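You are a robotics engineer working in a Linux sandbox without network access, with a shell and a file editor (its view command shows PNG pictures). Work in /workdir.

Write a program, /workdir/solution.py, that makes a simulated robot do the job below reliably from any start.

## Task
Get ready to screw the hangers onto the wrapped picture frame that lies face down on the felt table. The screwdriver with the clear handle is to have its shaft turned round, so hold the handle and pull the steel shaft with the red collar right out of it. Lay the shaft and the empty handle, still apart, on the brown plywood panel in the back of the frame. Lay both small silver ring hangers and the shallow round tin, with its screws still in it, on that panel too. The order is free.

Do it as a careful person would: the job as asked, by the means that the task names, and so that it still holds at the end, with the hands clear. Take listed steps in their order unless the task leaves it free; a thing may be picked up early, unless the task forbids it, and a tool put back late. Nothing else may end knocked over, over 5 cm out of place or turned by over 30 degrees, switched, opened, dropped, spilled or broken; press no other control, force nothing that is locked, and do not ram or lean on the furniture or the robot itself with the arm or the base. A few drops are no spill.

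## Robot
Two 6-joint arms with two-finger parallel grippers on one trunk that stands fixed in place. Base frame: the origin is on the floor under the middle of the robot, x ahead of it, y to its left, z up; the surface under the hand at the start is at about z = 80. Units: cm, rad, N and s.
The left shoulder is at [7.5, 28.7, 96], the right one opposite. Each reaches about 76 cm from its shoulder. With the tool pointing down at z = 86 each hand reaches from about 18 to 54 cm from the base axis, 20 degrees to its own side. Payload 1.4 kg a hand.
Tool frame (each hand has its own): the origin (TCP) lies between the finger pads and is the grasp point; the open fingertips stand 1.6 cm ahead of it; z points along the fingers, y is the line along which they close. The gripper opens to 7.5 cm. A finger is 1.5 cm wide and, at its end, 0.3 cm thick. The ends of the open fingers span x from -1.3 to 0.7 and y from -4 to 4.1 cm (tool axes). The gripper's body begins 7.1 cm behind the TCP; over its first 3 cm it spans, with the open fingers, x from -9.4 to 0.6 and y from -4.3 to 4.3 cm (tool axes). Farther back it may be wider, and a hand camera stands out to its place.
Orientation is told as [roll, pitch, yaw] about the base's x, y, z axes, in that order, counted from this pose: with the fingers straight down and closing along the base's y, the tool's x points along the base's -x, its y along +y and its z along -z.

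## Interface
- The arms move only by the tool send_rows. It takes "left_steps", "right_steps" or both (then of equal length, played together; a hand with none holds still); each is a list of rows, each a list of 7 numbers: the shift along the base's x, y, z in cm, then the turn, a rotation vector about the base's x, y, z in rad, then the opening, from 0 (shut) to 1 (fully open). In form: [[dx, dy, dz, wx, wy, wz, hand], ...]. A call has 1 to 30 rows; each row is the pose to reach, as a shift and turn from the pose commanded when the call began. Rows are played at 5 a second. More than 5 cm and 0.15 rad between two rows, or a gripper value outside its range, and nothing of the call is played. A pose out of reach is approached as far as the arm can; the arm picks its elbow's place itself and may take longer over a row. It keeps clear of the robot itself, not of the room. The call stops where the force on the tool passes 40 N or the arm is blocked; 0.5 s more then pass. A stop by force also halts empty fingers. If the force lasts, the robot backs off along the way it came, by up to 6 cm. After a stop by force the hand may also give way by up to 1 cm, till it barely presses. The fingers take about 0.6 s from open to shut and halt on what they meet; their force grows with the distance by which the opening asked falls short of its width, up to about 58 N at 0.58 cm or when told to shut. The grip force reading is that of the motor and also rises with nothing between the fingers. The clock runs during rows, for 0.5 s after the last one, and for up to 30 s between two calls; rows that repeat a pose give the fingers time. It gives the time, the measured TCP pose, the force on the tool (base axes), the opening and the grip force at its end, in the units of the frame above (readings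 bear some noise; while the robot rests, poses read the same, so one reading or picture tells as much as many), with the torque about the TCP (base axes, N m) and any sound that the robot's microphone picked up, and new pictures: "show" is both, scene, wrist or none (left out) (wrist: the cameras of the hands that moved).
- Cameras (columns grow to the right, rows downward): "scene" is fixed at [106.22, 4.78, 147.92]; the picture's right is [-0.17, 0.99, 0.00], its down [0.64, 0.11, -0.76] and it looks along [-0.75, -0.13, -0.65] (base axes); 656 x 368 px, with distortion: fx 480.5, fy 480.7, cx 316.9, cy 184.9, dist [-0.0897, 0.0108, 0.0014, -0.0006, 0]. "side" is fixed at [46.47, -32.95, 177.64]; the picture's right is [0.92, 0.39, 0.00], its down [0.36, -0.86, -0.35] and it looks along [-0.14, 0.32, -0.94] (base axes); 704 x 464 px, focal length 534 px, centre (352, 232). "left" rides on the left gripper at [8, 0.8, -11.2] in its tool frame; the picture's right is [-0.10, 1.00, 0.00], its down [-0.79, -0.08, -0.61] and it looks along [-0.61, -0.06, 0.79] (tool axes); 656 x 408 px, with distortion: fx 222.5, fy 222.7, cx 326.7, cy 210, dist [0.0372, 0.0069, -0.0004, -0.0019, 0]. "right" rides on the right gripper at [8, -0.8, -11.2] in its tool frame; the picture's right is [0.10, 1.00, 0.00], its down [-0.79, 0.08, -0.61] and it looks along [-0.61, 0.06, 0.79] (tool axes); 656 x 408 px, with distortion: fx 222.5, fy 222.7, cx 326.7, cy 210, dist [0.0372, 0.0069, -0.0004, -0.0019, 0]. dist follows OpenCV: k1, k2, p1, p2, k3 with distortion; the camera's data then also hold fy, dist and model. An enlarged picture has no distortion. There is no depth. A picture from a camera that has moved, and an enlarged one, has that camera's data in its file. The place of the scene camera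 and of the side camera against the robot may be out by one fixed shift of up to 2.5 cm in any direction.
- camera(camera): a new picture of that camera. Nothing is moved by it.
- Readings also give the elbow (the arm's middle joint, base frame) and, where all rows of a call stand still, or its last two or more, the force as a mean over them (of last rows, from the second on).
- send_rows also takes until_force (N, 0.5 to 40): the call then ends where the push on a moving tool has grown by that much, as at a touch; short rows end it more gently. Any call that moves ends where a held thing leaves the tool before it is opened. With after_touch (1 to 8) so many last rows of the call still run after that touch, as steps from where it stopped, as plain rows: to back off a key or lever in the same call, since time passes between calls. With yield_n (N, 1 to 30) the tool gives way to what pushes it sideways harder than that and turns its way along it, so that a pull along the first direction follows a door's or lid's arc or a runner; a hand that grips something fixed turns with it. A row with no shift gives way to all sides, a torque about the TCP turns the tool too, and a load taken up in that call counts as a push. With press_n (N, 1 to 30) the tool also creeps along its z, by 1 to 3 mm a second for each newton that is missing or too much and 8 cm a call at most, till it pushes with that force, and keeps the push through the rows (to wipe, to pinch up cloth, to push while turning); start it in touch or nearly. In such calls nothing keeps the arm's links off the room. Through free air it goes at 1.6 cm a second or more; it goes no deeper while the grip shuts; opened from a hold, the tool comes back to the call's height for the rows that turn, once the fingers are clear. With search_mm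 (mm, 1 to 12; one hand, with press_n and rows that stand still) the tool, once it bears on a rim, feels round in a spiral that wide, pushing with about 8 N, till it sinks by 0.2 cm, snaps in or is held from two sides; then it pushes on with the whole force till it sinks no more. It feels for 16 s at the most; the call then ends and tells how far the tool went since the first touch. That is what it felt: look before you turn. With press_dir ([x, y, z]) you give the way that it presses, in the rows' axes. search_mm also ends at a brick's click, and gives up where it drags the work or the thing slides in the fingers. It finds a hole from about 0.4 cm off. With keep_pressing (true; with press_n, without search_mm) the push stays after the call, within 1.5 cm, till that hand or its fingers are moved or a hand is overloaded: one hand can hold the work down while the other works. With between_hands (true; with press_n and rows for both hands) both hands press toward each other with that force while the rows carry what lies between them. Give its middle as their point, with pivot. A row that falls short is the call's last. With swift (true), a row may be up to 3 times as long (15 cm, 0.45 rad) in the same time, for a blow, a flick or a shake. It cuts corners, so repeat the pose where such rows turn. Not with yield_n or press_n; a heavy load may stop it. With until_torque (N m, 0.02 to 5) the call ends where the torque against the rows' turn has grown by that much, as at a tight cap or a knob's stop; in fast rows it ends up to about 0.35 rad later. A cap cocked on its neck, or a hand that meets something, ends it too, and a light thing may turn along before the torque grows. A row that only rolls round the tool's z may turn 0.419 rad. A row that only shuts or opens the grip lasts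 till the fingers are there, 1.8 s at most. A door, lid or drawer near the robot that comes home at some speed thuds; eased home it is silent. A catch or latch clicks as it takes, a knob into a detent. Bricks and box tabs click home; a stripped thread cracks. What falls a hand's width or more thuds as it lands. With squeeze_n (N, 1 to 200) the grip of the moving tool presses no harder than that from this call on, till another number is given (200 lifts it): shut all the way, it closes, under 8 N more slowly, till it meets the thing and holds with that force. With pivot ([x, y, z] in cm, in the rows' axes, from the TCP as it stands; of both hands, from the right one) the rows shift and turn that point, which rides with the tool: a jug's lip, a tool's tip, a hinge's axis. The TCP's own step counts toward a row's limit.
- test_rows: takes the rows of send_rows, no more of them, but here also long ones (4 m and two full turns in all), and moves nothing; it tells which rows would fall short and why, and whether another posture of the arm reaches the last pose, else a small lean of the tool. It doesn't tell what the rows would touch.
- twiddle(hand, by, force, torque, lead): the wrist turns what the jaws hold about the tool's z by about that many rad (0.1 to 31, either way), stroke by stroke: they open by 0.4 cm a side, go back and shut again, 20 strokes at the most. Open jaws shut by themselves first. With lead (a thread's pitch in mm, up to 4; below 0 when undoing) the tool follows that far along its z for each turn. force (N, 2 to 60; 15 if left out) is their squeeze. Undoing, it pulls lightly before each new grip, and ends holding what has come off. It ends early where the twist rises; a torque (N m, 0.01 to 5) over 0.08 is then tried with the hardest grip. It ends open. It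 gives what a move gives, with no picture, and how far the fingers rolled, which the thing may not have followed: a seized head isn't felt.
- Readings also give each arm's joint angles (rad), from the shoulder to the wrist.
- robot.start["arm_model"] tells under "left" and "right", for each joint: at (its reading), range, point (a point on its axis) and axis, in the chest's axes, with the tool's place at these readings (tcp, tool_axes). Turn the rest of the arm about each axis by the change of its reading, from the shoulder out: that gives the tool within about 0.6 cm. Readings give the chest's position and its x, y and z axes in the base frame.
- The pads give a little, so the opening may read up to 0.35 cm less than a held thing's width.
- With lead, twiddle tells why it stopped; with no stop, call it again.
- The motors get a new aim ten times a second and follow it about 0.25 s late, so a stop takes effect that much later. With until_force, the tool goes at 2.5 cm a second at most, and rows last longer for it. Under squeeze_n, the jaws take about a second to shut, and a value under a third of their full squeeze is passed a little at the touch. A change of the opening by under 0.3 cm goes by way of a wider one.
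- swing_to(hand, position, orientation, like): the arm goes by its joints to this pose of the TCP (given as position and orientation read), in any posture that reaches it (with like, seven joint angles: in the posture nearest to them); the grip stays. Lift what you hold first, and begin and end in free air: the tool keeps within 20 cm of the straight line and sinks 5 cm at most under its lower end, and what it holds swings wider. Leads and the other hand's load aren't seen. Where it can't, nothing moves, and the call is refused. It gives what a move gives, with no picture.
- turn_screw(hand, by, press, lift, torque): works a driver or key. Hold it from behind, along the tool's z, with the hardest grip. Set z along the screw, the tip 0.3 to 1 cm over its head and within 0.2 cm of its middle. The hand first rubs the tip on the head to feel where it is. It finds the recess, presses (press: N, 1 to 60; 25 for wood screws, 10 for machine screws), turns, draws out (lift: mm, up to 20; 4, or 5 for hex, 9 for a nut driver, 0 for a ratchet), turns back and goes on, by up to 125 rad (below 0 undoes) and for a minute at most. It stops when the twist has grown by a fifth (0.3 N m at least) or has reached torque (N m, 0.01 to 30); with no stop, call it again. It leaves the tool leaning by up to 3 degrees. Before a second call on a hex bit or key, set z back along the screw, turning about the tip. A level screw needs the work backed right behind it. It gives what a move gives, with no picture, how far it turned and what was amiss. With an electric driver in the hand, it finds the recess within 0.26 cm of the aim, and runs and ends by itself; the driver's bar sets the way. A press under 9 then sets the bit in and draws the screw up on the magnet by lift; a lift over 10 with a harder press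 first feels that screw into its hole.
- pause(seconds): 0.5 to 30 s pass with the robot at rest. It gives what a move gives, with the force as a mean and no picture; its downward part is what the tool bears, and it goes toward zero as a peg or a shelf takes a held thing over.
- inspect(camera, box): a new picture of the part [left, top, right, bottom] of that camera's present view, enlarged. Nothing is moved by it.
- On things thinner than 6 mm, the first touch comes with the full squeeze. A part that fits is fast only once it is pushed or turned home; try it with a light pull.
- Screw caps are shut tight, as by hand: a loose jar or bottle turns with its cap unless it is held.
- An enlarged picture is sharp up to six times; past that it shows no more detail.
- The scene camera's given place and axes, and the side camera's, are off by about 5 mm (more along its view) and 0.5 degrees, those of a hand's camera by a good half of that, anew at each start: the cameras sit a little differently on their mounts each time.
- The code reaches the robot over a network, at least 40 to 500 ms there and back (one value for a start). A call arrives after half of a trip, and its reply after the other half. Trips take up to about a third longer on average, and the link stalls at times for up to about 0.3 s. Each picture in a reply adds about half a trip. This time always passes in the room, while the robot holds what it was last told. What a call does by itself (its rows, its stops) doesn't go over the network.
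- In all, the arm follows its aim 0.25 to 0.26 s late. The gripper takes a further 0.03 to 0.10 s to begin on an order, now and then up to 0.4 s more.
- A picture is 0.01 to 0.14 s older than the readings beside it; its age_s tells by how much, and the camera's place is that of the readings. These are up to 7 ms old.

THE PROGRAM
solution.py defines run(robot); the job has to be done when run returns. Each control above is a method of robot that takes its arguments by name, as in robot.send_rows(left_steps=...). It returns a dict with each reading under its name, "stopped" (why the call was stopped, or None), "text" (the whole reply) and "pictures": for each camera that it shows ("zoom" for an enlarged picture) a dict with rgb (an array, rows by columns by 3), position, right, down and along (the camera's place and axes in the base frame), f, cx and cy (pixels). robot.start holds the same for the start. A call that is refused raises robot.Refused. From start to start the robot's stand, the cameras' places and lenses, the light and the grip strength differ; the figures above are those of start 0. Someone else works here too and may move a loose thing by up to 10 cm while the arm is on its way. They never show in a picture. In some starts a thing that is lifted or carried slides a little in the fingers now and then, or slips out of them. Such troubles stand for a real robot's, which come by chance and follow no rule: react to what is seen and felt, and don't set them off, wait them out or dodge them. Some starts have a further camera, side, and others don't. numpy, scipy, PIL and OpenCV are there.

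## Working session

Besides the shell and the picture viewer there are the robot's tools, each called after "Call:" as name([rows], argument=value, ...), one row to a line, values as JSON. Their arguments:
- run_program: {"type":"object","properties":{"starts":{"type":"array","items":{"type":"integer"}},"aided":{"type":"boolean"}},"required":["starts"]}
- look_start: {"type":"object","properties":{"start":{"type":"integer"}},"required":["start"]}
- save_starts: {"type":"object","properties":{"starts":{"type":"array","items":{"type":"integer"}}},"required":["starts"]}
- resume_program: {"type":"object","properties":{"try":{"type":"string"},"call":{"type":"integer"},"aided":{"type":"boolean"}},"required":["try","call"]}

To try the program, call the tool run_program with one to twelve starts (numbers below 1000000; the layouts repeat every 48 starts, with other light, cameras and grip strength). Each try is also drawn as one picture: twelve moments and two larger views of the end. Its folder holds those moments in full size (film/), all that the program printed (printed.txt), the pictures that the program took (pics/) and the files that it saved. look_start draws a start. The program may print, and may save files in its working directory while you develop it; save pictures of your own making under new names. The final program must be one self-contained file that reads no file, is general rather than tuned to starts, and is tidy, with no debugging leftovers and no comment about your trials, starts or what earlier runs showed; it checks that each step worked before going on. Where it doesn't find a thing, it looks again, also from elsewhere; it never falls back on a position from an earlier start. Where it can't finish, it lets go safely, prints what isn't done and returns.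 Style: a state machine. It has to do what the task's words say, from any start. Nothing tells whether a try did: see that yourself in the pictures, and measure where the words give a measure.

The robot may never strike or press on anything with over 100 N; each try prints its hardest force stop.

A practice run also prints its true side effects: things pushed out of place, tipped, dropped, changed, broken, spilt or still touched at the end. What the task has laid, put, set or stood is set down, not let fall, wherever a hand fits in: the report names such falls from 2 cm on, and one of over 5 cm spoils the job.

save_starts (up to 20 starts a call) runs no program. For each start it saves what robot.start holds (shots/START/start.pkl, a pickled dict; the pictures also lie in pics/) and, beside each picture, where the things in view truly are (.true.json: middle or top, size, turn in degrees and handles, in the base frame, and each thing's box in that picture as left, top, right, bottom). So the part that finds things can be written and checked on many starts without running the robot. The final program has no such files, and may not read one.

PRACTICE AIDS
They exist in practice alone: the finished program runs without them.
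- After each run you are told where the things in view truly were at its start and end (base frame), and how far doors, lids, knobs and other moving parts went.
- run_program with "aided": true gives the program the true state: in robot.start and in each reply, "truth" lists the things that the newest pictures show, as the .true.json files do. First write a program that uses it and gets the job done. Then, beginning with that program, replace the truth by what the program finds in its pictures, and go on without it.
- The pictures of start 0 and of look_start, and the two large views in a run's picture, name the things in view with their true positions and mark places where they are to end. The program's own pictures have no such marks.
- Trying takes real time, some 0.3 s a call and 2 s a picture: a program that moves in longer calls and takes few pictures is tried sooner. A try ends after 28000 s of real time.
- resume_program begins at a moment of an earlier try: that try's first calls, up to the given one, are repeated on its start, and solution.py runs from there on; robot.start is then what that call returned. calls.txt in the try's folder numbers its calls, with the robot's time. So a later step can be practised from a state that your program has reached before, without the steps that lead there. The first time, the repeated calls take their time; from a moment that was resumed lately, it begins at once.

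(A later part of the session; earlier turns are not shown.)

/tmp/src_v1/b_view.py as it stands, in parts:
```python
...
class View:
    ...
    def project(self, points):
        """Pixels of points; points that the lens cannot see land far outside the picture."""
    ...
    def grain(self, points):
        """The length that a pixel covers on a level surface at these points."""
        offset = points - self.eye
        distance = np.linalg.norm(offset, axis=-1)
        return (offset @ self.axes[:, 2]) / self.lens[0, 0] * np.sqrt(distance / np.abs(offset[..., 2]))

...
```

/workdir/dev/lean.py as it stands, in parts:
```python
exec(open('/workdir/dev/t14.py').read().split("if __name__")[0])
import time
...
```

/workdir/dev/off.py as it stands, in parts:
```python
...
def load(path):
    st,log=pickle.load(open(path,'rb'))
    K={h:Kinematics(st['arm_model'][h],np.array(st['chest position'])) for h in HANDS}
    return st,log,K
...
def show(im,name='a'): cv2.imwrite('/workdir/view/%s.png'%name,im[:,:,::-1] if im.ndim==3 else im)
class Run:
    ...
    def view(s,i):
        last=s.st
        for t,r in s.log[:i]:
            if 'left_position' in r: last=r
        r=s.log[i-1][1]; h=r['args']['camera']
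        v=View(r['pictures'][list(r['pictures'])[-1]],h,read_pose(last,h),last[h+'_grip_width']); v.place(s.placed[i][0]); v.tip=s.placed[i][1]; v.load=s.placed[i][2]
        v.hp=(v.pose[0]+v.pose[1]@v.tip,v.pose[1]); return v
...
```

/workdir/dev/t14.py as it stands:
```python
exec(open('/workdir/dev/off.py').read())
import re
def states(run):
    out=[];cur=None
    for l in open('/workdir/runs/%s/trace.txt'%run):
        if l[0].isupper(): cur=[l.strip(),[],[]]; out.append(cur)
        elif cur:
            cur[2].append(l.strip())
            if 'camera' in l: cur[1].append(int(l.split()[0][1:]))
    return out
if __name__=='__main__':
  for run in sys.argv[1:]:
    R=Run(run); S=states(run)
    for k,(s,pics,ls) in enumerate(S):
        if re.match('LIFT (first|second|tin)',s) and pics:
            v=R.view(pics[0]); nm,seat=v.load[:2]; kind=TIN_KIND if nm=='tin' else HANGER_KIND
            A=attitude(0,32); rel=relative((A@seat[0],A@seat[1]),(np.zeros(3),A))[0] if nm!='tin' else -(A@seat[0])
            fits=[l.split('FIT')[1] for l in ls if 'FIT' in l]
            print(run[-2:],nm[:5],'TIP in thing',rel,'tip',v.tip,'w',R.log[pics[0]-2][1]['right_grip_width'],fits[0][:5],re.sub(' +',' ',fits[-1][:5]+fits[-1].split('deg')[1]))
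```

Call:
run_program(starts=[19,39,40,4,31,23])

```text
start 19: the program ran to its end; ended at 544 s after 256 calls; force stops 0; side effects: none; picture: runs/021_start19/film.png
truly, at the start (base frame, cm): screwdriver middle [57.9, -16.4, 81.2], turned 3.0 degrees; frame back top [50.0, 17.5, 82.1], turned -90.0 degrees; picture hanger middle [51.9, -11.0, 80.7], turned 0.0 degrees; picture hanger middle [44.9, -13.0, 80.7], turned 0.0 degrees; screw tin middle [48.0, -27.0, 80.7], turned -90.0 degrees; wood screw middle [46.8, -27.6, 80.6], turned 25.0 degrees; wrapped picture frame middle [50.0, 17.5, 81.3], turned -90.0 degrees; screwdriver shaft middle [57.8, -11.0, 81.1], turned 3.0 degrees; cardboard strip middle [54.9, -46.5, 80.1], turned -90.0 degrees
truly, at the end (base frame, cm): screwdriver middle [37.7, 20.8, 83.3], turned -23.0 degrees; frame back top [50.0, 17.5, 82.1], turned -90.0 degrees; picture hanger middle [36.6, 9.3, 82.8], turned 49.0 degrees; picture hanger middle [44.4, -11.6, 80.7], turned 12.0 degrees; screw tin middle [51.9, 11.5, 82.8], turned -67.0 degrees; wrapped picture frame middle [50.0, 17.5, 81.3], turned -90.0 degrees; wood screw middle [50.9, 12.5, 82.8], turned -25.0 degrees; wood screw middle [51.9, 12.7, 82.8], turned 123.0 degrees; screwdriver shaft middle [55.5, 20.5, 82.9], turned -91.0 degrees; cardboard strip middle [54.9, -46.5, 80.1], turned -90.0 degrees; stapler base middle [61.7, -46.5, 80.2], turned to 0.1 degrees (shut 170.0, open 0.0)
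truly, parts that move: stapler base turns from 170 (shut) to 0 (open) degrees: 0.1 at the start, 0.1 to 0.1 on the way, 0.1 at the end; stapler handle turns from 0 (shut) to 8 (open) degrees: -0 at the start, -0 to -0 on the way, -0 at the end
Not done: hanger
@47,0,87 back_off:drv seek:drv @58,20,87 back_off:shaft @37,20,87 back_off:handle seek:shaft seek:handle @45,-10,86 back_off:hg seek:hg back_off:hg seek:hg back_off:hg seek:hg back_off:hg seek:hg back_off:hg seek:hg seek:hg

start 39: the program ran to its end; ended at 366 s after 181 calls; force stops 0; side effects: none; picture: runs/021_start39/film.png
truly, at the start (base frame, cm): screwdriver middle [57.9, -16.4, 81.2], turned 3.0 degrees; frame back top [50.0, 17.5, 82.1], turned -90.0 degrees; picture hanger middle [51.9, -11.0, 80.7], turned 0.0 degrees; picture hanger middle [44.9, -13.0, 80.7], turned 0.0 degrees; screw tin middle [48.0, -27.0, 80.7], turned -90.0 degrees; wrapped picture frame middle [50.0, 17.5, 81.3], turned -90.0 degrees; cardboard strip middle [54.9, -46.5, 80.1], turned -90.0 degrees; hanging cord middle [52.2, -66.7, 80.2]; stapler base middle [61.7, -46.5, 80.2], turned to 0.1 degrees (shut 170.0, open 0.0); screwdriver shaft middle [57.8, -11.0, 81.1], turned 3.0 degrees
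truly, at the end (base frame, cm): screwdriver middle [37.6, 17.0, 83.3], turned 151.0 degrees; frame back top [50.0, 17.5, 82.1], turned -90.0 degrees; picture hanger middle [36.7, 8.8, 83.0], turned 49.0 degrees; picture hanger middle [51.0, 9.0, 82.8], turned 39.0 degrees; screw tin middle [43.5, 11.7, 82.8], turned -38.0 degrees; wood screw middle [41.7, 11.8, 82.8], turned 14.0 degrees; wood screw middle [42.9, 12.4, 82.8], turned 114.0 degrees; wood screw middle [43.5, 10.3, 82.8], turned 72.0 degrees; wood screw middle [46.1, 11.2, 82.8], turned -127.0 degrees; wrapped picture frame middle [50.0, 17.5, 81.3], turned -90.0 degrees; cardboard strip middle [54.9, -46.5, 80.1], turned -90.0 degrees; screwdriver shaft middle [55.3, 17.0, 82.9], turned 93.0 degrees
truly, parts that move: stapler base turns from 170 (shut) to 0 (open) degrees: 0.1 at the start, 0.1 to 0.1 on the way, 0.1 at the end; stapler handle turns from 0 (shut) to 8 (open) degrees: -0 at the start, -0 to -0 on the way, -0 at the end
Done.
@50,-6,86 back_off:drv seek:drv @58,18,86 back_off:shaft @37,17,87 back_off:handle seek:shaft seek:handle @50,-9,86 back_off:hg seek:hg @45,-12,86 back_off:hg seek:hg

start 40: the program ran to its end; ended at 372 s after 184 calls; force stops 0; side effects: none; picture: runs/021_start40/film.png
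truly, at the start (base frame, cm): screwdriver middle [57.9, -16.4, 81.2], turned 3.0 degrees; frame back top [50.0, 17.5, 82.1], turned -90.0 degrees; picture hanger middle [51.9, -11.0, 80.7], turned 0.0 degrees; picture hanger middle [44.9, -13.0, 80.7], turned 0.0 degrees; screw tin middle [48.0, -27.0, 80.7], turned -90.0 degrees; wrapped picture frame middle [50.0, 17.5, 81.3], turned -90.0 degrees; wood screw middle [47.4, -25.5, 80.6], turned -50.0 degrees; wood screw middle [46.8, -27.6, 80.6], turned 25.0 degrees; wood screw middle [49.2, -28.8, 80.6], turned -179.0 degrees; screwdriver shaft middle [57.8, -11.0, 81.1], turned 3.0 degrees; cardboard strip middle [54.9, -46.5, 80.1], turned -90.0 degrees
truly, at the end (base frame, cm): screwdriver middle [40.0, 23.4, 83.3], turned 77.0 degrees; frame back top [50.0, 17.5, 82.1], turned -90.0 degrees; picture hanger middle [41.4, 8.9, 83.0], turned 48.0 degrees; picture hanger middle [36.9, 9.6, 82.8], turned 53.0 degrees; screw tin middle [51.5, 11.3, 82.8], turned -71.0 degrees; wrapped picture frame middle [50.0, 17.5, 81.3], turned -90.0 degrees; wood screw middle [50.4, 12.7, 82.8], turned -28.0 degrees; cardboard strip middle [54.9, -46.5, 80.1], turned -90.0 degrees; screwdriver shaft middle [55.2, 23.3, 82.9], turned -103.0 degrees; wood screw middle [51.5, 12.8, 82.8], turned 122.0 degrees; stapler base middle [61.7, -46.5, 80.2], turned to 0.1 degrees (shut 170.0, open 0.0)
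truly, parts that move: stapler handle turns from 0 (shut) to 8 (open) degrees: -0 at the start, -0 to -0 on the way, -0 at the end; stapler base turns from 170 (shut) to 0 (open) degrees: 0.1 at the start, 0.1 to 0.1 on the way, 0.1 at the end
Done.
@57,-16,87 back_off:drv seek:drv @37,15,88 back_off:handle seek:handle @49,-6,86 back_off:hg seek:hg @37,11,86 back_off:hg seek:hg

start 4: the program ran to its end; ended at 604 s after 346 calls; force stops 1, the hardest at 40 N; side effects: none; picture: runs/021_start4/film.png
truly, at the start (base frame, cm): screwdriver middle [57.9, -11.4, 81.2], turned 3.0 degrees; frame back top [50.0, 22.5, 82.1], turned -90.0 degrees; picture hanger middle [51.9, -6.0, 80.7], turned 0.0 degrees; picture hanger middle [44.9, -8.0, 80.7], turned 0.0 degrees; screw tin middle [48.0, -22.0, 80.7], turned -90.0 degrees; wrapped picture frame middle [50.0, 22.5, 81.3], turned -90.0 degrees; cardboard strip middle [54.9, -41.5, 80.1], turned -90.0 degrees; hanging cord middle [52.2, -61.7, 80.2]; wood screw middle [46.8, -22.6, 80.6], turned 25.0 degrees; wood screw middle [49.2, -23.8, 80.6], turned -179.0 degrees; screwdriver shaft middle [57.8, -6.0, 81.1], turned 3.0 degrees; stapler base middle [61.7, -41.5, 80.2], turned to 0.1 degrees (shut 170.0, open 0.0)
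truly, at the end (base frame, cm): screwdriver middle [38.7, 20.1, 83.3], turned 99.0 degrees; frame back top [50.0, 22.5, 82.1], turned -90.0 degrees; picture hanger middle [37.3, 15.0, 83.0], turned 54.0 degrees; picture hanger middle [37.6, 34.8, 82.2], turned -29.0 degrees; screw tin middle [45.3, 16.2, 82.8], turned -47.0 degrees; wood screw middle [43.6, 17.7, 82.8], turned -26.0 degrees; wood screw middle [44.3, 17.2, 82.8], turned 138.0 degrees; wood screw middle [46.3, 18.7, 82.8], turned 149.0 degrees; wrapped picture frame middle [50.0, 22.5, 81.3], turned -90.0 degrees; screwdriver shaft middle [54.4, 28.6, 82.9], turned -92.0 degrees; cardboard strip middle [54.9, -41.5, 80.1], turned -90.0 degrees; hanging cord middle [52.2, -61.7, 80.2]
truly, parts that move: stapler base turns from 170 (shut) to 0 (open) degrees: 0.1 at the start, 0.1 to 0.1 on the way, 0.1 at the end; stapler handle turns from 0 (shut) to 8 (open) degrees: -0 at the start, -0 to -0 on the way, -0 at the end
Not done: hanger
@56,-11,87 back_off:drv seek:drv @37,17,86 back_off:handle seek:handle regrip:tin regrip:tin back_off:tin seek:tin regrip:tin regrip:tin @50,-3,86 back_off:hg seek:hg @42,1,88 back_off:hg seek:hg back_off:handle seek:handle seek:hg back_off:hg seek:hg back_off:hg seek:hg back_off:hg seek:hg back_off:hg seek:hg back_off:hg

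start 31: the program ran to its end; ended at 544 s after 235 calls; force stops 0; side effects: none; picture: runs/021_start31/film.png
truly, at the start (base frame, cm): screwdriver middle [57.9, -16.4, 81.2], turned 3.0 degrees; frame back top [50.0, 17.5, 82.1], turned -90.0 degrees; picture hanger middle [51.9, -11.0, 80.7], turned 0.0 degrees; picture hanger middle [44.9, -13.0, 80.7], turned 0.0 degrees; screw tin middle [48.0, -27.0, 80.7], turned -90.0 degrees; wrapped picture frame middle [50.0, 17.5, 81.3], turned -90.0 degrees; wood screw middle [46.8, -27.6, 80.6], turned 25.0 degrees; cardboard strip middle [54.9, -46.5, 80.1], turned -90.0 degrees; wood screw middle [49.2, -28.8, 80.6], turned -179.0 degrees; hanging cord middle [52.2, -66.7, 80.2]; stapler base middle [61.7, -46.5, 80.2], turned to 0.1 degrees (shut 170.0, open 0.0); screwdriver shaft middle [57.8, -11.0, 81.1], turned 3.0 degrees
truly, at the end (base frame, cm): screwdriver middle [38.4, 17.4, 83.3], turned -54.0 degrees; frame back top [50.0, 17.5, 82.1], turned -90.0 degrees; picture hanger middle [46.8, -4.8, 80.7], turned 15.0 degrees; picture hanger middle [35.1, 9.4, 83.0], turned -19.0 degrees; screw tin middle [51.4, 11.3, 82.8], turned -61.0 degrees; wrapped picture frame middle [50.0, 17.5, 81.3], turned -90.0 degrees; wood screw middle [50.2, 12.4, 82.8], turned -21.0 degrees; wood screw middle [51.3, 12.6, 82.8], turned 129.0 degrees; cardboard strip middle [54.9, -46.5, 80.1], turned -90.0 degrees; wood screw middle [50.7, 10.2, 82.8], turned 53.0 degrees; screwdriver shaft middle [56.0, 19.1, 82.9], turned -87.0 degrees; wood screw middle [53.3, 10.3, 82.8], turned -152.0 degrees; stapler base middle [61.7, -46.5, 80.2], turned to 0.1 degrees (shut 170.0, open 0.0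)
truly, parts that move: stapler base turns from 170 (shut) to 0 (open) degrees: 0.1 at the start, 0.1 to 0.1 on the way, 0.1 at the end; stapler handle turns from 0 (shut) to 8 (open) degrees: -0 at the start, -0 to -0 on the way, -0 at the end
Not done: hanger
@49,-3,87 back_off:drv seek:drv @59,19,86 back_off:shaft @37,17,88 back_off:handle seek:shaft seek:handle @47,-4,86 back_off:hg seek:hg @41,-0,86 back_off:hg seek:hg clear_way:hg seek:hg seek:hg clear_way:hg back_off:hg seek:hg seek:hg clear_way:hg seek:hg clear_way:hg seek:hg clear_way:hg seek:hg clear_way:hg seek:hg

start 23: the program ran to its end; ended at 419 s after 213 calls; force stops 0; side effects: none; picture: runs/021_start23/film.png
truly, at the start (base frame, cm): screwdriver middle [57.9, -16.4, 81.2], turned 3.0 degrees; frame back top [50.0, 17.5, 82.1], turned -90.0 degrees; picture hanger middle [51.9, -11.0, 80.7], turned 0.0 degrees; picture hanger middle [44.9, -13.0, 80.7], turned 0.0 degrees; screw tin middle [48.0, -27.0, 80.7], turned -90.0 degrees; wrapped picture frame middle [50.0, 17.5, 81.3], turned -90.0 degrees; cardboard strip middle [54.9, -46.5, 80.1], turned -90.0 degrees; hanging cord middle [52.2, -66.7, 80.2]; stapler base middle [61.7, -46.5, 80.2], turned to 0.1 degrees (shut 170.0, open 0.0); screwdriver shaft middle [57.8, -11.0, 81.1], turned 3.0 degrees
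truly, at the end (base frame, cm): screwdriver middle [37.6, 15.4, 83.3], turned 128.0 degrees; frame back top [50.0, 17.5, 82.1], turned -90.0 degrees; picture hanger middle [36.3, 8.5, 82.8], turned 39.0 degrees; picture hanger middle [44.9, -4.5, 80.1], turned 27.0 degrees; screw tin middle [50.2, 10.9, 82.8], turned -78.0 degrees; wrapped picture frame middle [50.0, 17.5, 81.3], turned -90.0 degrees; wood screw middle [49.1, 12.3, 82.8], turned -35.0 degrees; screwdriver shaft middle [54.4, 23.5, 82.9], turned -100.0 degrees; wood screw middle [50.3, 12.3, 82.8], turned 117.0 degrees; wood screw middle [49.2, 10.2, 82.8], turned 32.0 degrees; cardboard strip middle [54.9, -46.5, 80.1], turned -90.0 degrees; wood screw middle [51.8, 9.7, 82.8], turned -166.0 degrees
truly, parts that move: stapler base turns from 170 (shut) to 0 (open) degrees: 0.1 at the start, 0.1 to 0.1 on the way, 0.1 at the end; stapler handle turns from 0 (shut) to 8 (open) degrees: -0 at the start, -0 to -0 on the way, -0 at the end
Not done: hanger
@52,-10,85 back_off:drv seek:drv @38,14,88 back_off:handle seek:handle @50,-9,85 back_off:hg seek:hg @44,-2,86 back_off:hg seek:hg back_off:hg seek:hg seek:hg back_off:hg seek:hg clear_way:hg seek:hg clear_way:hg seek:hg clear_way:hg seek:hg clear_way:hg seek:hg clear_way:hg seek:hg clear_way:hg
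```

```bash
cd /workdir && for r in 021_start19 021_start23; do echo == $r; sed 's/  */ /g' runs/$r/trace.txt | grep "^[A-Z]\|SEE\|STOP\|!!\|settle\| n 5 .* w [01]\.[0-9]* " | sed -n '/^LOST hanger/,$p' | grep -v "^PLAN\|^CARRY\|^SEEK\|^BACK" | cut -c1-112 | head -62; done
```

```text
== 021_start19
LOST hanger right [44.61 -9.58 84.17]
 SEE hanger True rest 0 0.98/0@[43.61 -9.99 80. ] y-3 0.71/0@[31.01 4.05 82.6 ] y-90 0.2s
APPROACH hanger right [ 41.09 -11.14 90.93]
 SEE hanger True rest 0 0.61/2@[ 43.97 -10.05 80. ] y1 0.61/0@[ 43.91 -10.08 80. ] y5 0.1s
GRASP hanger right [ 44.57 -10.09 84.25]
 settle [-0.12 -0.03 -0.06]
 SEE hanger True rest 0 0.71/0@[ 44.12 -10.57 80. ] y-36 0.65/2@[44. -9.48 80. ] y41 0.1s
 settle [ 0.13 -0.01 0.03]
 #140 r t 288.3 n 5 [45.46, -11.48, 81.81] F [1.1, -0.6, 0.1] w 0.01 7.7 
 SEE hanger True rest 1 0.88/1@[ 43.6 -10.18 80. ] y-3 0.61/0@[41.98 3.89 82.6 ] y-130 1.4s
APPROACH hanger right [ 41.41 -11.78 91.21]
 SEE hanger True rest 1 0.60/0@[ 43.74 -10.24 80. ] y9 0.43/4@[ 44.96 -10.07 80. ] y23 0.1s
GRASP hanger right [ 42.52 -10.49 84.33]
 settle [-0.1 0.14 -0.05]
 SEE hanger False rest 1 0.51/0@[ 43.83 -11.11 80. ] y-32 0.46/0@[44.01 -9.34 80. ] y31 0.1s
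 SEE hanger True rest 1 0.87/0@[ 43.6 -10.18 80. ] y-6 0.63/2@[52.05 3.73 82.6 ] y167 1.5s
APPROACH hanger right [ 40.97 -11.36 91.25]
 SEE hanger True rest 1 0.58/0@[ 43.78 -10.24 80. ] y4 0.42/3@[ 44.23 -10.9 80. ] y-47 0.2s
GRASP hanger right [ 42.94 -10.21 84.46]
 settle [-0.15 -0.01 -0.18]
 SEE hanger False rest 1 0.46/2@[ 44.5 -10.18 80. ] y15 0.46/0@[44.05 -9.94 80. ] y-23 0.1s
 SEE hanger True rest 1 0.90/0@[ 43.59 -10.13 80. ] y-4 0.57/0@[43.28 -9.75 80. ] y63 0.3s
APPROACH hanger right [ 41.05 -11.49 91.26]
 SEE hanger True rest 1 0.58/0@[ 43.83 -10.26 80. ] y-2 0.41/3@[ 44.21 -10.87 80. ] y-49 0.1s
GRASP hanger right [42.98 -9.98 84.43]
 settle [-0.08 -0. -0.12]
 SEE hanger True rest 2 0.44/1@[ 44.64 -11.03 80. ] y11 0.42/2@[ 44.52 -10.29 80. ] y10 0.1s
 settle [ 0.02 -0.18 -0.05]
 #170 r t 340.2 n 5 [44.21, -11.93, 82.11] F [-1.1, -0.3, 1.0] w 0.1 26.1 
 SEE hanger False rest 2 0.65/0@[38.16 3.43 82.6 ] y-152 0.63/2@[38.59 3.18 82.6 ] y-146 1.4s
 SEE hanger False rest 2 0.73/0@[38.47 3. 82.6 ] y-30 0.68/0@[32.93 2.81 82.6 ] y-15 1.3s
 SEE hanger False rest 2 0.50/1@[ 43.87 -11.7 80. ] y-7 0.49/1@[ 44.63 -10.4 80. ] y-120 1.5s
 SEE hanger False rest 2 0.74/0@[56.69 3.43 82.6 ] y-44 0.74/1@[56.44 2.93 82.6 ] y-21 1.6s
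 SEE hanger False rest 2 0.99/3@[35.45 9.68 82.1 ] y50 0.75/1@[52.68 3.87 82.6 ] y153 1.4s
 SEE hanger False rest 2 0.63/3@[51.1 3.89 82.6 ] y-177 0.61/2@[50.01 3.18 82.6 ] y-160 1.4s
 SEE hanger False rest 2 0.46/4@[ 43. -28.27 80. ] y-21 0.43/3@[34.34 -6.6 80. ] y-161 1.5s
 SEE hanger False rest 2 0.78/0@[59.47 3.45 82.6 ] y-21 0.71/3@[59.96 4. 82.6 ] y-3 1.5s
 SEE hanger False rest 2 0.61/2@[ 66.2 -34.07 80. ] y-103 0.58/3@[ 67.07 -34.07 80. ] y-135 1.6s
 SEE hanger False rest 2 0.97/3@[35.44 9.64 82.1 ] y53 0.78/0@[35.45 9.82 82.1 ] y44 1.2s
 SEE hanger False rest 2 0.72/3@[63.29 -0.63 82.6 ] y6 0.71/3@[66.25 -2.67 80. ] y6 1.4s
 SEE hanger False rest 2 0.41/4@[ 42.95 -28.42 80. ] y-10 0.39/4@[ 37.72 -21.91 80. ] y54 1.5s
 SEE hanger False rest 2 0.70/2@[ 66.41 -33.8 80. ] y-101 0.70/3@[ 67.11 -33.42 80. ] y-130 1.5s
 SEE hanger False rest 2 0.86/3@[35.13 9.78 82.1 ] y53 0.71/3@[33.64 37.61 82.6 ] y-177 1.5s
 SEE hanger False rest 2 0.59/2@[48.35 31.86 82.6 ] y-157 0.59/3@[63.44 32.12 82.6 ] y-174 1.5s
 SEE hanger False rest 2 0.71/2@[50.57 3.31 82.6 ] y-151 0.69/0@[33.85 2.87 82.6 ] y-18 1.3s
 SEE hanger False rest 2 0.80/2@[42.11 3.24 82.6 ] y-156 0.77/1@[46.44 2.37 82.6 ] y-27 1.4s
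 SEE hanger False rest 2 0.67/4@[ 43.13 -11.24 80. ] y58 0.51/1@[ 44.06 -11.68 80. ] y-16 1.4s
 SEE hanger False rest 2 0.64/0@[36.95 2.81 82.6 ] y-163 0.63/2@[ 43.79 -11.17 80. ] y33 1.4s
 SEE hanger False rest 2 0.98/3@[35.39 9.68 82.1 ] y47 0.79/2@[35.83 9.19 82.1 ] y52 1.5s
 SEE hanger False rest 2 0.70/3@[41.23 4.37 82.6 ] y-177 0.62/1@[ 44.22 -11.06 80. ] y-144 1.5s
 SEE hanger False rest 2 0.57/2@[ 44.67 -10.26 80. ] y83 0.56/0@[44.73 -9.96 80. ] y56 1.5s
 SEE hanger False rest 2 0.63/2@[63.26 3.61 82.6 ] y-109 0.56/0@[41.29 3.25 82.6 ] y21 1.5s
 SEE hanger False rest 2 0.69/3@[ 43.48 -11.05 80. ] y13 0.68/4@[ 43.61 -11.3 80. ] y-170 1.5s
 SEE hanger False rest 2 0.99/3@[35.44 9.64 82.1 ] y53 0.89/0@[35.45 9.76 82.1 ] y41 1.4s
 SEE hanger False rest 2 0.66/2@[48.68 8.91 82.1 ] y170 0.63/2@[52.43 21.63 82.1 ] y9 1.5s
 SEE hanger False rest 2 0.41/1@[ 49.77 -37.34 80. ] y34 0.38/4@[ 33.23 -21.56 80. ] y73 1.2s
 SEE hanger False rest 2 0.50/0@[ 64.43 -40.22 80. ] y-113 0.49/3@[ 65.31 -39.67 80. ] y-143 1.3s
 SEE hanger False rest 2 0.91/3@[35.16 9.71 82.1 ] y50 0.68/0@[47.2 37.3 82.6] y-15 1.2s
 SEE hanger False rest 2 0.62/1@[60.83 21.88 82.1 ] y-157 0.58/4@[61.55 37.88 82.6 ] y6 1.5s
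REVIEW hanger left [52.16 23.99 93.34]
 SEE shaft True rest 0 0.94/0@[54.23 21.33 82.88] y-1 0.82/0@[53.84 21.17 82.88] y-1 0.0s
 SEE handle True rest 0 0.98/0@[38.58 26.64 83.27] y67 0.92/0@[38.18 26.83 83.27] y70 0.0s
== 021_start23
LOST hanger right [51.35 -8.5 83.81]
 SEE hanger True rest 0 1.00/0@[50.52 -8.6 80. ] y0 0.99/0@[ 45.4 -13.01 80. ] y0 0.3s
APPROACH hanger right [47.54 -9.54 91.51]
 SEE hanger True rest 0 0.86/0@[50.58 -8.69 80. ] y6 0.72/2@[50.69 -8.63 80. ] y4 0.1s
GRASP hanger right [51.69 -8.59 84.63]
 settle [-0.13 0. -0.16]
 SEE hanger True rest 0 0.71/0@[50.79 -8.66 80. ] y-0 0.56/2@[50.64 -9.29 80. ] y-31 0.2s
 settle [-0.12 -0.03 0.01]
 #126 r t 236.2 n 5 [50.78, -8.86, 81.58] F [-4.4, -3.2, 1.6] w 1.43 16.0 
LIFT hanger right [51.69 -8.74 80.19]
SET_DOWN hanger right [37.31 9.29 83.38]
 settle [-0.32 -0.09 -0.08]
 #130 r t 247.5 n 5 [37.26, 8.99, 83.94] F [-3.5, -4.9, 2.3] w 1.43 16.0 
 SEE hanger True rest 0 0.96/0@[36.87 8.79 82.1 ] y40 0.51/0@[36.65 8.94 82.1 ] y61 0.0s
APPROACH hanger right [36.04 7.32 86.04]
 SEE hanger True rest 0 0.99/0@[ 45.43 -12.98 80. ] y-1 0.08/0@[ 44.29 -14.56 80. ] y41 0.0s
GRASP hanger right [ 46.19 -12.91 84.5 ]
 settle [-0.15 0.16 -0.14]
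 SEE hanger True rest 0 0.91/0@[ 45.4 -12.98 80. ] y-0 0.38/0@[ 46.13 -12.49 80. ] y38 0.0s
 settle [ 0.02 -0.11 -0.08]
 #140 r t 263.4 n 5 [45.61, -13.21, 81.42] F [2.7, 1.3, 0.6] w 1.45 15.9 
LIFT hanger right [ 46.45 -13.13 80.09]
 #142 r t 272.3 n 19 [43.88, -1.87, 85.51] F [0.1, -0.9, 1.7] w 0.0 0.1 STOP dev drop
 #143 r t 273.9 n 5 [43.88, -1.87, 85.52] F [0.7, -0.3, 0.8] w 0.0 0.0 
LOST hanger right [44.67 -1.58 84.06]
 SEE hanger False rest 0 0.99/0@[36.75 8.37 82.1 ] y39 0.74/4@[37.13 7.93 82.1 ] y41 1.3s
 SEE hanger False rest 0 0.99/0@[36.74 8.44 82.1 ] y36 0.82/1@[36.62 8.13 82.1 ] y-151 1.3s
 SEE hanger False rest 0 0.66/4@[31.84 5.34 82.6 ] y60 0.64/0@[35.47 4. 82.6 ] y6 1.1s
 SEE hanger False rest 0 0.99/0@[36.73 8.34 82.1 ] y39 0.75/1@[44.32 -2.04 82.6 ] y24 1.2s
 SEE hanger True rest 1 1.00/0@[36.73 8.42 82.1 ] y36 0.96/2@[36.85 8.48 82.1 ] y36 1.4s
APPROACH hanger right [ 24. -35.92 101.13]
 SEE hanger True rest 1 0.61/0@[44.32 -2.12 82.6 ] y36 0.47/0@[43.91 -2.21 82.6 ] y32 0.2s
GRASP hanger right [43.62 -2.52 86.65]
 settle [-0.19 0.03 -0.41]
 SEE hanger True rest 3 0.55/2@[44.56 -1.85 82.6 ] y70 0.48/2@[45.1 -2.72 82.6 ] y-0 0.1s
 settle [-0.04 -0.08 0.15]
 #164 r t 327.0 n 5 [43.77, -3.39, 84.45] F [0.5, 0.0, 0.7] w 0.01 40.9 
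 SEE hanger True rest 1 1.00/2@[36.77 8.39 82.1 ] y39 0.88/3@[45.67 -1.66 82.6 ] y-21 1.4s
APPROACH hanger right [42.05 -3.94 93.66]
 SEE hanger False rest 1 0.47/1@[45.22 -1.6 82.6 ] y3 0.45/0@[44.81 -1.75 82.6 ] y-26 0.1s
 SEE hanger True rest 1 1.00/4@[36.75 8.4 82.1 ] y37 0.87/0@[45.67 -1.62 82.6 ] y-21 1.5s
APPROACH hanger right [43.12 -3.33 93.55]
 SEE hanger True rest 2 0.51/1@[45.28 -1.62 82.6 ] y2 0.49/0@[44.82 -1.77 82.6 ] y-28 0.1s
APPROACH hanger right [44.85 -1.13 86.83]
 SEE hanger True rest 2 0.59/0@[45.19 -1.87 82.6 ] y7 0.56/4@[44.85 -1.78 82.6 ] y12 0.1s
GRASP hanger right [45.36 -1.44 86.7 ]
 settle [ 0.02 -0.05 -0.29]
 SEE hanger True rest 1 0.65/4@[45.3 -2.64 82.6 ] y-26 0.56/0@[45.3 -1.34 82.6 ] y54 0.2s
 settle [ 0.08 -0.01 0.11]
 #181 r t 360.9 n 5 [44.76, -2.86, 84.37] F [-1.6, -2.1, 0.7] w 0.0 14.3 
 SEE hanger True rest 2 1.00/4@[36.76 8.41 82.1 ] y39 0.92/1@[45.36 -4.4 80. ] y23 1.5s
CLEAR_WAY hanger right [42.8 -4.38 91.3 ]
 SEE hanger True rest 2 0.99/3@[36.74 8.39 82.1 ] y36 0.87/0@[45.34 -4.46 80. ] y30 1.5s
CLEAR_WAY hanger right [43.02 -5.99 90.69]
 SEE hanger True rest 2 1.00/3@[36.72 8.39 82.1 ] y37 0.90/0@[45.4 -4.46 80. ] y27 1.4s
CLEAR_WAY hanger right [42.83 -5.91 91.56]
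 SEE hanger True rest 2 1.00/3@[36.78 8.39 82.1 ] y40 0.89/0@[45.38 -4.42 80. ] y25 1.6s
CLEAR_WAY hanger right [42.87 -6.18 90.18]
 SEE hanger True rest 2 0.99/3@[36.76 8.43 82.1 ] y34 0.88/0@[45.39 -4.48 80. ] y30 1.5s
CLEAR_WAY hanger right [43. -6.08 90.64]
 SEE hanger True rest 2 0.99/3@[36.72 8.41 82.1 ] y36 0.88/0@[45.37 -4.48 80. ] y27 1.5s
CLEAR_WAY hanger right [42.9 -5.95 91.37]
```

```bash
cd /workdir && python - <<'E'
exec(open('/workdir/dev/t14.py').read().split("if __name__")[0])
rows=[]
for run,P,first in (('021_start19',(43.8,-10.2,80.5),130),('021_start23',(44.8,-2.5,82.3),143),('021_start4',(37.6,34,82.3),230)):
    R=Run(run); P=np.array(P); ims=[]
    for i in sorted(R.placed):
        if i<first: continue
        v=R.view(i); u=v.project(P).astype(int)
        if 30<u[0]<626 and 30<u[1]<378 and v.grain(P)<.11 and len(ims)<12:
            im=cv2.resize(v.rgb[u[1]-30:u[1]+30,u[0]-30:u[0]+30],None,fx=3.5,fy=3.5,interpolation=cv2.INTER_CUBIC); cv2.putText(im,'%d %s'%(i,(v.eye-P).round()),(3,14),0,.45,(255,255,0)); ims.append(im)
    while len(ims)<12: ims.append(np.zeros((210,210,3),np.uint8))
    rows+= [np.hstack(ims[:6]),np.hstack(ims[6:])]
show(np.vstack(rows))
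E
sed 's/  */ /g' runs/021_start4/trace.txt | grep -n "^LOST\|STOP\|^REGRIP\|^BACK_OFF\|^SET_DOWN\|^MAKE\|^CLEAR" | cut -c1-150
```

```text
78: #37 r t 76.8 n 20 [56.27, -10.76, 86.77] F [-0.7, 0.7, 0.4] w 0.03 42.1 STOP dev drop
81:LOST screwdriver right [55.92 -7.9 85.28]
82:BACK_OFF screwdriver right [55.92 -7.9 85.28]
177:SET_DOWN shaft left [55.14 30.98 83.59]
191: #80 r t 145.6 n 18 [37.34, 17.03, 85.9] F [-1.0, -0.5, -0.2] w 0.0 41.9 STOP dev drop
194:LOST handle right [35.56 19.96 85.09]
195:BACK_OFF handle right [35.56 19.96 85.09]
229:REGRIP tin right [ 48.22 -23.26 80.45]
252:REGRIP tin right [ 46.91 -15.51 80.51]
283: #116 r t 209.3 n 20 [46.36, -12.19, 86.64] F [2.3, 1.5, 0.6] w 0.0 29.7 STOP stopped in row 10 (right hand): the held thing left the tool; the co
286:LOST tin right [ 46.37 -10.01 85.29]
287:BACK_OFF tin right [ 46.37 -10.01 85.29]
313:REGRIP tin right [ 49.74 -19.54 80.47]
338:REGRIP tin right [ 48.53 -19.72 80.57]
390:SET_DOWN tin right [39.86 19.17 84.12]
424: #169 r t 290.8 n 19 [50.44, -3.43, 85.72] F [-1.0, -0.3, -0.5] w 0.0 5.1 STOP dev drop
427:LOST hanger right [50.03 -0.93 84.31]
428:BACK_OFF hanger right [50.03 -0.93 84.31]
469:SET_DOWN hanger right [35.66 16.83 83.76]
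505: #200 l t 358.0 n 19 [42.26, 0.57, 87.5] F [0.8, -0.9, -0.4] w 0.02 5.6 STOP dev drop
508:LOST hanger left [42.2 4.48 84.06]
509:BACK_OFF hanger left [42.2 4.48 84.06]
546:SET_DOWN hanger left [36.01 27.77 83.46]
578: #227 l t 404.6 n 13 [38.71, 27.4, 88.67] F [0.5, 0.3, 0.1] w 0.01 42.0 STOP stopped in row 10 (left hand): the held thing left the tool; the comm
581:LOST handle left [36.59 29.53 85.25]
582:BACK_OFF handle left [36.59 29.53 85.25]
636:BACK_OFF hanger left [33.67 36.58 82.89]
664:BACK_OFF hanger left [33.69 37.75 82.85]
693:BACK_OFF hanger left [32.98 35.62 82.77]
721:BACK_OFF hanger left [33.65 37.99 82.81]
749:BACK_OFF hanger left [33.7 37.69 82.86]
775:BACK_OFF hanger left [34.07 36.75 82.64]
799:BACK_OFF hanger left [34.17 36.79 82.75]
825: #325 l t 578.3 n 9 [31.37, 32.14, 86.01] F [-1.5, -2.8, 0.7] w 3.22 0.1 STOP stopped in row 8 (left hand): the force on the tool passed its limit
828:BACK_OFF hanger left [28.87 31.74 84.51]
```

View /workdir/view/a.png

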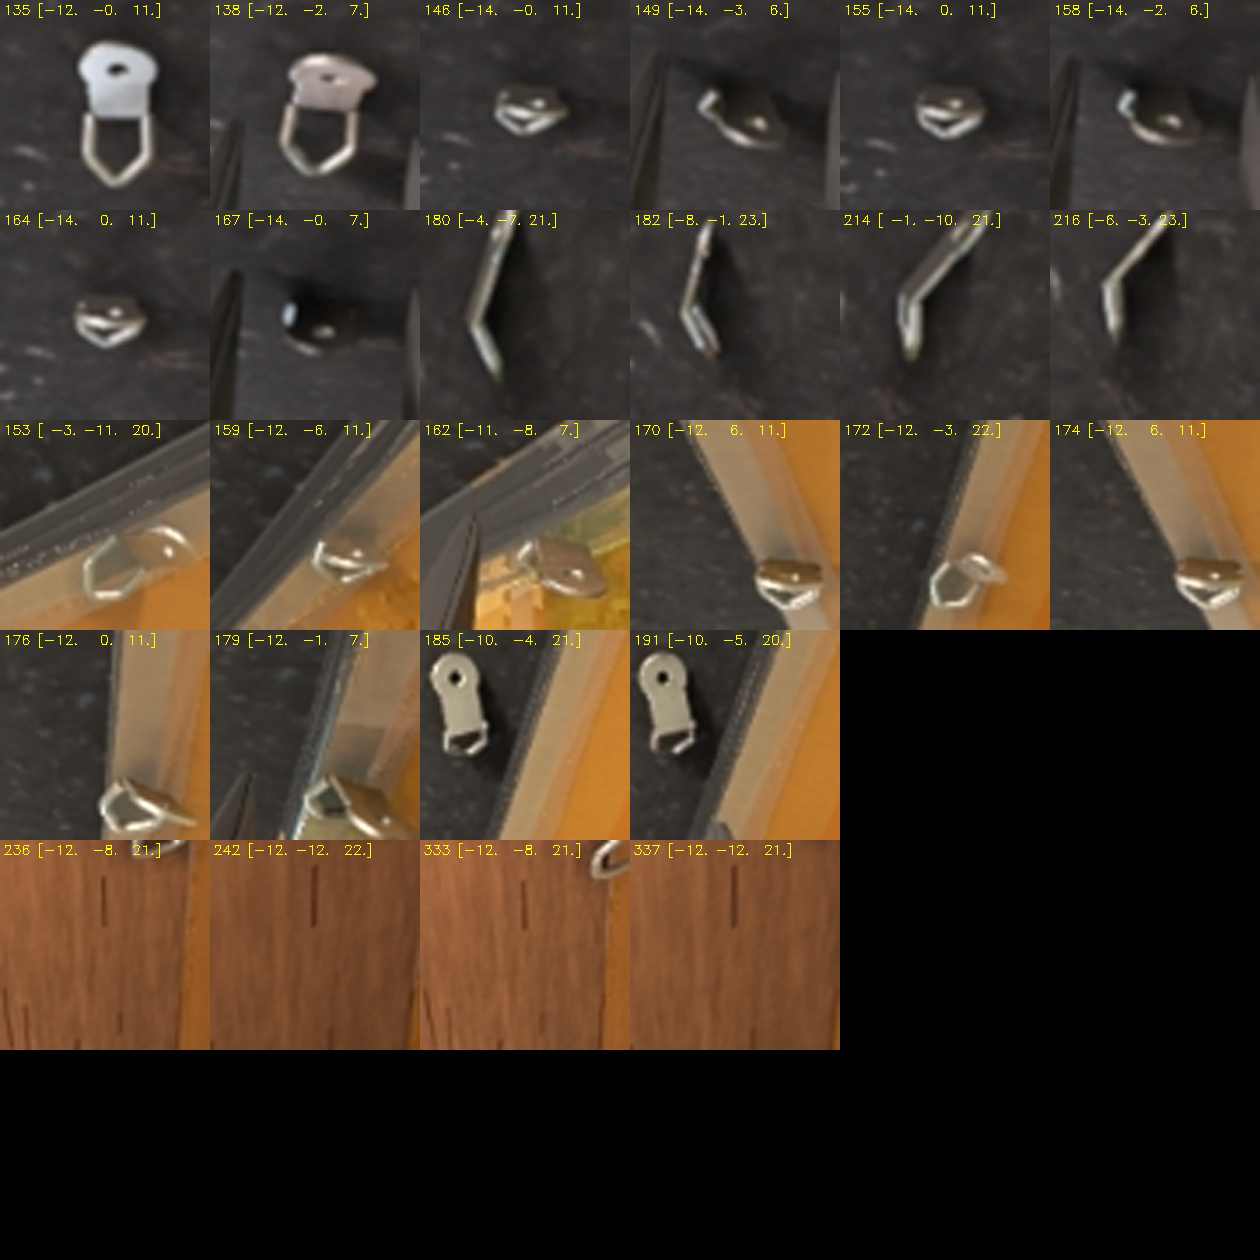

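```bash
cd /workdir && sed 's/  */ /g' runs/021_start4/trace.txt | sed -n '581,640p;798,835p' | grep -v "camera\|miss" | cut -c1-140; python - <<'E'
import pickle
s,log=pickle.load(open('/workdir/runs/021_start4/log.pkl','rb'))
d=log[324][1]; print({k:d[k] for k in d if k.startswith('left')}); print(d['text'][-300:]); import numpy as np; print(np.round(d['args']['left_steps'],2))
E
```

```text
LOST handle left [36.59 29.53 85.25]
BACK_OFF handle left [36.59 29.53 85.25]
 #229 l t 408.3 n 5 [38.69, 27.41, 88.66] F [0.0, -0.5, -0.1] w 4.22 0.1 
 #230 l t 409.9 n 5 [35.76, 27.21, 92.87] F [0.4, 1.4, -2.4] w 4.22 0.0 
SEEK handle left [33.75 29.26 89.43]
 #231 l t 412.6 n 11 [37.03, 27.41, 95.2] F [-3.2, 1.0, -1.7] w 4.22 0.1 
 SEE handle True rest 0 0.99/0@[41.96 23.24 83.27] y13 0.93/0@[41.14 21.88 83.27] y1 3.3s
REVIEW handle left [34.07 29.59 93.01]
 #233 l t 419.5 n 11 [52.22, 28.73, 93.57] F [-9.9, -0.5, -3.2] w 4.22 0.1 
 SEE shaft True rest 0 0.93/0@[52.53 31.34 82.88] y1 0.91/0@[52.25 31.41 82.88] y0 0.0s
 #235 l t 423.0 n 12 [36.19, 20.1, 93.19] F [3.8, -1.0, 1.1] w 4.22 0.0 
 SEE handle True rest 0 0.92/0@[41.6 22.88 83.27] y12 0.79/0@[43.53 23.79 83.27] y17 0.0s
 #237 l t 425.9 n 8 [43.27, 16.06, 93.35] F [-4.3, 3.0, -1.6] w 4.22 0.0 
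 SEE tin True rest 0 0.93/0@[43.71 18.03 82.1 ] y71 0.15/0@[45.05 17.8 82.1 ] y71 0.0s
 #239 l t 429.4 n 10 [34.52, 26.07, 93.24] F [2.9, -0.8, 1.3] w 4.22 0.1 
 SEE hanger False rest 0 0.25/1@[35.35 27.56 82.1 ] y-4 0.24/2@[33.91 28.5 82.1 ] y14 0.1s
 #241 l t 432.6 n 9 [35.16, 14.89, 93.38] F [-2.8, 0.6, -1.5] w 4.22 0.0 
 SEE hanger True rest 1 0.94/0@[35.74 16.28 82.1 ] y59 0.47/0@[35.13 16.43 82.1 ] y100 0.0s
SEEK hanger left [33.3 17.88 91.2 ]
 #243 l t 435.7 n 9 [34.63, 26.27, 95.16] F [4.4, -1.7, 0.7] w 4.22 0.0 
 SEE hanger True rest 2 0.92/2@[33.76 35.79 82.6 ] y-30 0.79/3@[40.24 17.25 82.1 ] y80 1.4s
PLAN hanger left [31.8 28.25 93.06]
 berth hanger (array([35.03, 26.33, 82.25]), -7, 32) 0.1s
APPROACH hanger left [31.8 28.25 93.06]
 #245 l t 440.6 n 10 [36.33, 34.9, 89.78] F [-0.1, -0.8, 2.1] w 3.21 0.0 
 SEE hanger True rest 2 0.79/0@[33.22 36.33 82.6 ] y-27 0.64/3@[33.46 36.15 82.6 ] y-31 0.2s
GRASP hanger left [33.95 35.57 86.72]
 #247 l t 442.6 n 3 [35.69, 35.63, 87.93] F [-0.7, -0.3, 1.6] w 3.21 0.2 
 settle [-0.18 -0. -0.25]
 #248 l t 444.1 n 5 [35.93, 35.65, 85.8] F [-0.5, 0.3, 2.0] w 3.21 0.2 
 SEE hanger True rest 2 0.54/0@[33.37 36.54 82.6 ] y2 0.51/0@[32.38 35.73 82.6 ] y-83 0.1s
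 #250 l t 447.2 n 10 [36.09, 35.45, 86.19] F [2.6, 1.9, 0.0] w 3.21 0.0 
 settle [0.07 0.03 0.11]
 #251 l t 449.9 n 5 [36.07, 35.45, 86.23] F [3.9, 1.3, -0.5] w 0.01 10.7 
BACK_OFF hanger left [33.67 36.58 82.89]
 #252 l t 451.7 n 5 [36.06, 35.47, 86.22] F [2.5, 1.0, 0.2] w 3.19 0.1 
 #253 l t 453.2 n 5 [33.35, 35.52, 90.55] F [1.4, -0.6, -1.7] w 3.19 0.1 
SEEK hanger left [31.03 36.42 87.19]
 SEE hanger False rest 2 0.48/3@[33.68 37.84 82.6 ] y-10 0.47/1@[33.2 38.17 82.6 ] y17 0.2s
BACK_OFF hanger left [34.17 36.79 82.75]
 #315 l t 562.1 n 5 [36.63, 36.15, 85.77] F [0.4, 0.4, 2.1] w 3.22 0.1 
 #316 l t 563.7 n 5 [34.41, 37.59, 90.07] F [1.8, 0.0, -3.3] w 3.22 0.1 
SEEK hanger left [32. 37.93 87.06]
 #317 l t 566.1 n 9 [34.25, 34.91, 95.64] F [-3.6, -0.3, -1.6] w 3.22 0.1 
 SEE hanger True rest 2 0.90/0@[34.36 36.75 82.6 ] y-27 0.72/0@[34.55 36.81 82.6 ] y141 0.3s
PLAN hanger left [30.98 36.23 93.56]
 berth hanger (array([35.03, 26.33, 82.25]), -7, 32) 0.1s
APPROACH hanger left [30.98 36.23 93.56]
 #319 l t 569.7 n 9 [37.08, 35.78, 89.93] F [-0.8, -0.5, 2.8] w 3.22 0.1 
 SEE hanger True rest 2 0.79/0@[33.99 36.99 82.6 ] y-26 0.64/3@[34.15 36.99 82.6 ] y-24 0.2s
GRASP hanger left [34.68 36.48 86.84]
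 #321 l t 571.7 n 3 [36.69, 36.36, 88.22] F [1.6, 1.5, 2.0] w 3.22 0.0 
 settle [ 0.03 0.13 -0. ]
 #322 l t 573.2 n 5 [36.59, 36.05, 85.87] F [1.9, 0.5, 0.4] w 3.22 0.0 
 SEE hanger True rest 1 0.48/4@[33.58 38.44 82.6 ] y-56 0.47/1@[33.3 38.19 82.6 ] y17 0.1s
 #324 l t 576.3 n 10 [31.81, 32.77, 85.8] F [-4.0, -21.6, 10.2] w 3.22 0.0 
 #325 l t 578.3 n 9 [31.37, 32.14, 86.01] F [-1.5, -2.8, 0.7] w 3.22 0.1 STOP stopped in row 8 (left hand): the force on the tool passed its
 settle [-4.85 -6.49 1.76]
BACK_OFF hanger left [28.87 31.74 84.51]
 #326 l t 579.8 n 5 [31.94, 32.49, 85.87] F [-1.1, -2.4, 0.7] w 3.22 0.0 
 #327 l t 581.4 n 5 [31.41, 32.76, 89.63] F [2.6, -11.6, -7.7] w 3.22 0.0 
SEEK hanger left [29.22 32.04 88.44]
 #328 l t 586.0 n 20 [33.82, 40.28, 95.19] F [-4.1, -1.1, -0.9] w 3.22 0.1 
{'left_position': [31.37, 32.14, 86.01], 'left_orientation': [-0.337, -0.639, -0.717], 'left_ft_force': [-1.5, -2.8, 0.7], 'left_torque': [-0.09, 0.07, 0.07], 'left_grip_width': 3.22, 'left_grasp_force': 0.1, 'left_joint angles': [-0.389, 0.141, 0.0, 2.236, 0.822, 0.862, -1.241], 'left_elbow': [11.25, 32.27, 122.23], "left joints allow a turn about the tool's z of": [0.698, -3.491]}
t position: [-0.03, 0.01, 96.01]
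chest axes: [[1.0, 0.0, 0.0], [0.0, 1.0, 0.0001], [0.0, -0.0001, 1.0]]
stops so far: 1, the hardest at 40 N
stopped in row 8 (left hand): the force on the tool passed its limit at 40 N (the readings are from after the stop); the commanded pose is now the measured one
[[ 0.58  0.67 -0.05  0.03 -0.03 -0.01  0.43]
 [ 1.14  1.34 -0.12  0.06 -0.06 -0.03  0.43]
 [ 1.71  2.01 -0.19  0.09 -0.09 -0.04  0.43]
 [ 2.28  2.68 -0.25  0.12 -0.12 -0.05  0.43]
 [ 2.84  3.35 -0.32  0.15 -0.15 -0.07  0.43]
 [ 3.37  4.   -0.42  0.18 -0.18 -0.08  0.43]
 [ 3.72  4.58 -0.64  0.21 -0.2  -0.1   0.43]
 [ 3.92  5.08 -0.99  0.24 -0.22 -0.11  0.43]
 [ 3.92  5.08 -0.99  0.24 -0.22 -0.11  0.43]]
```

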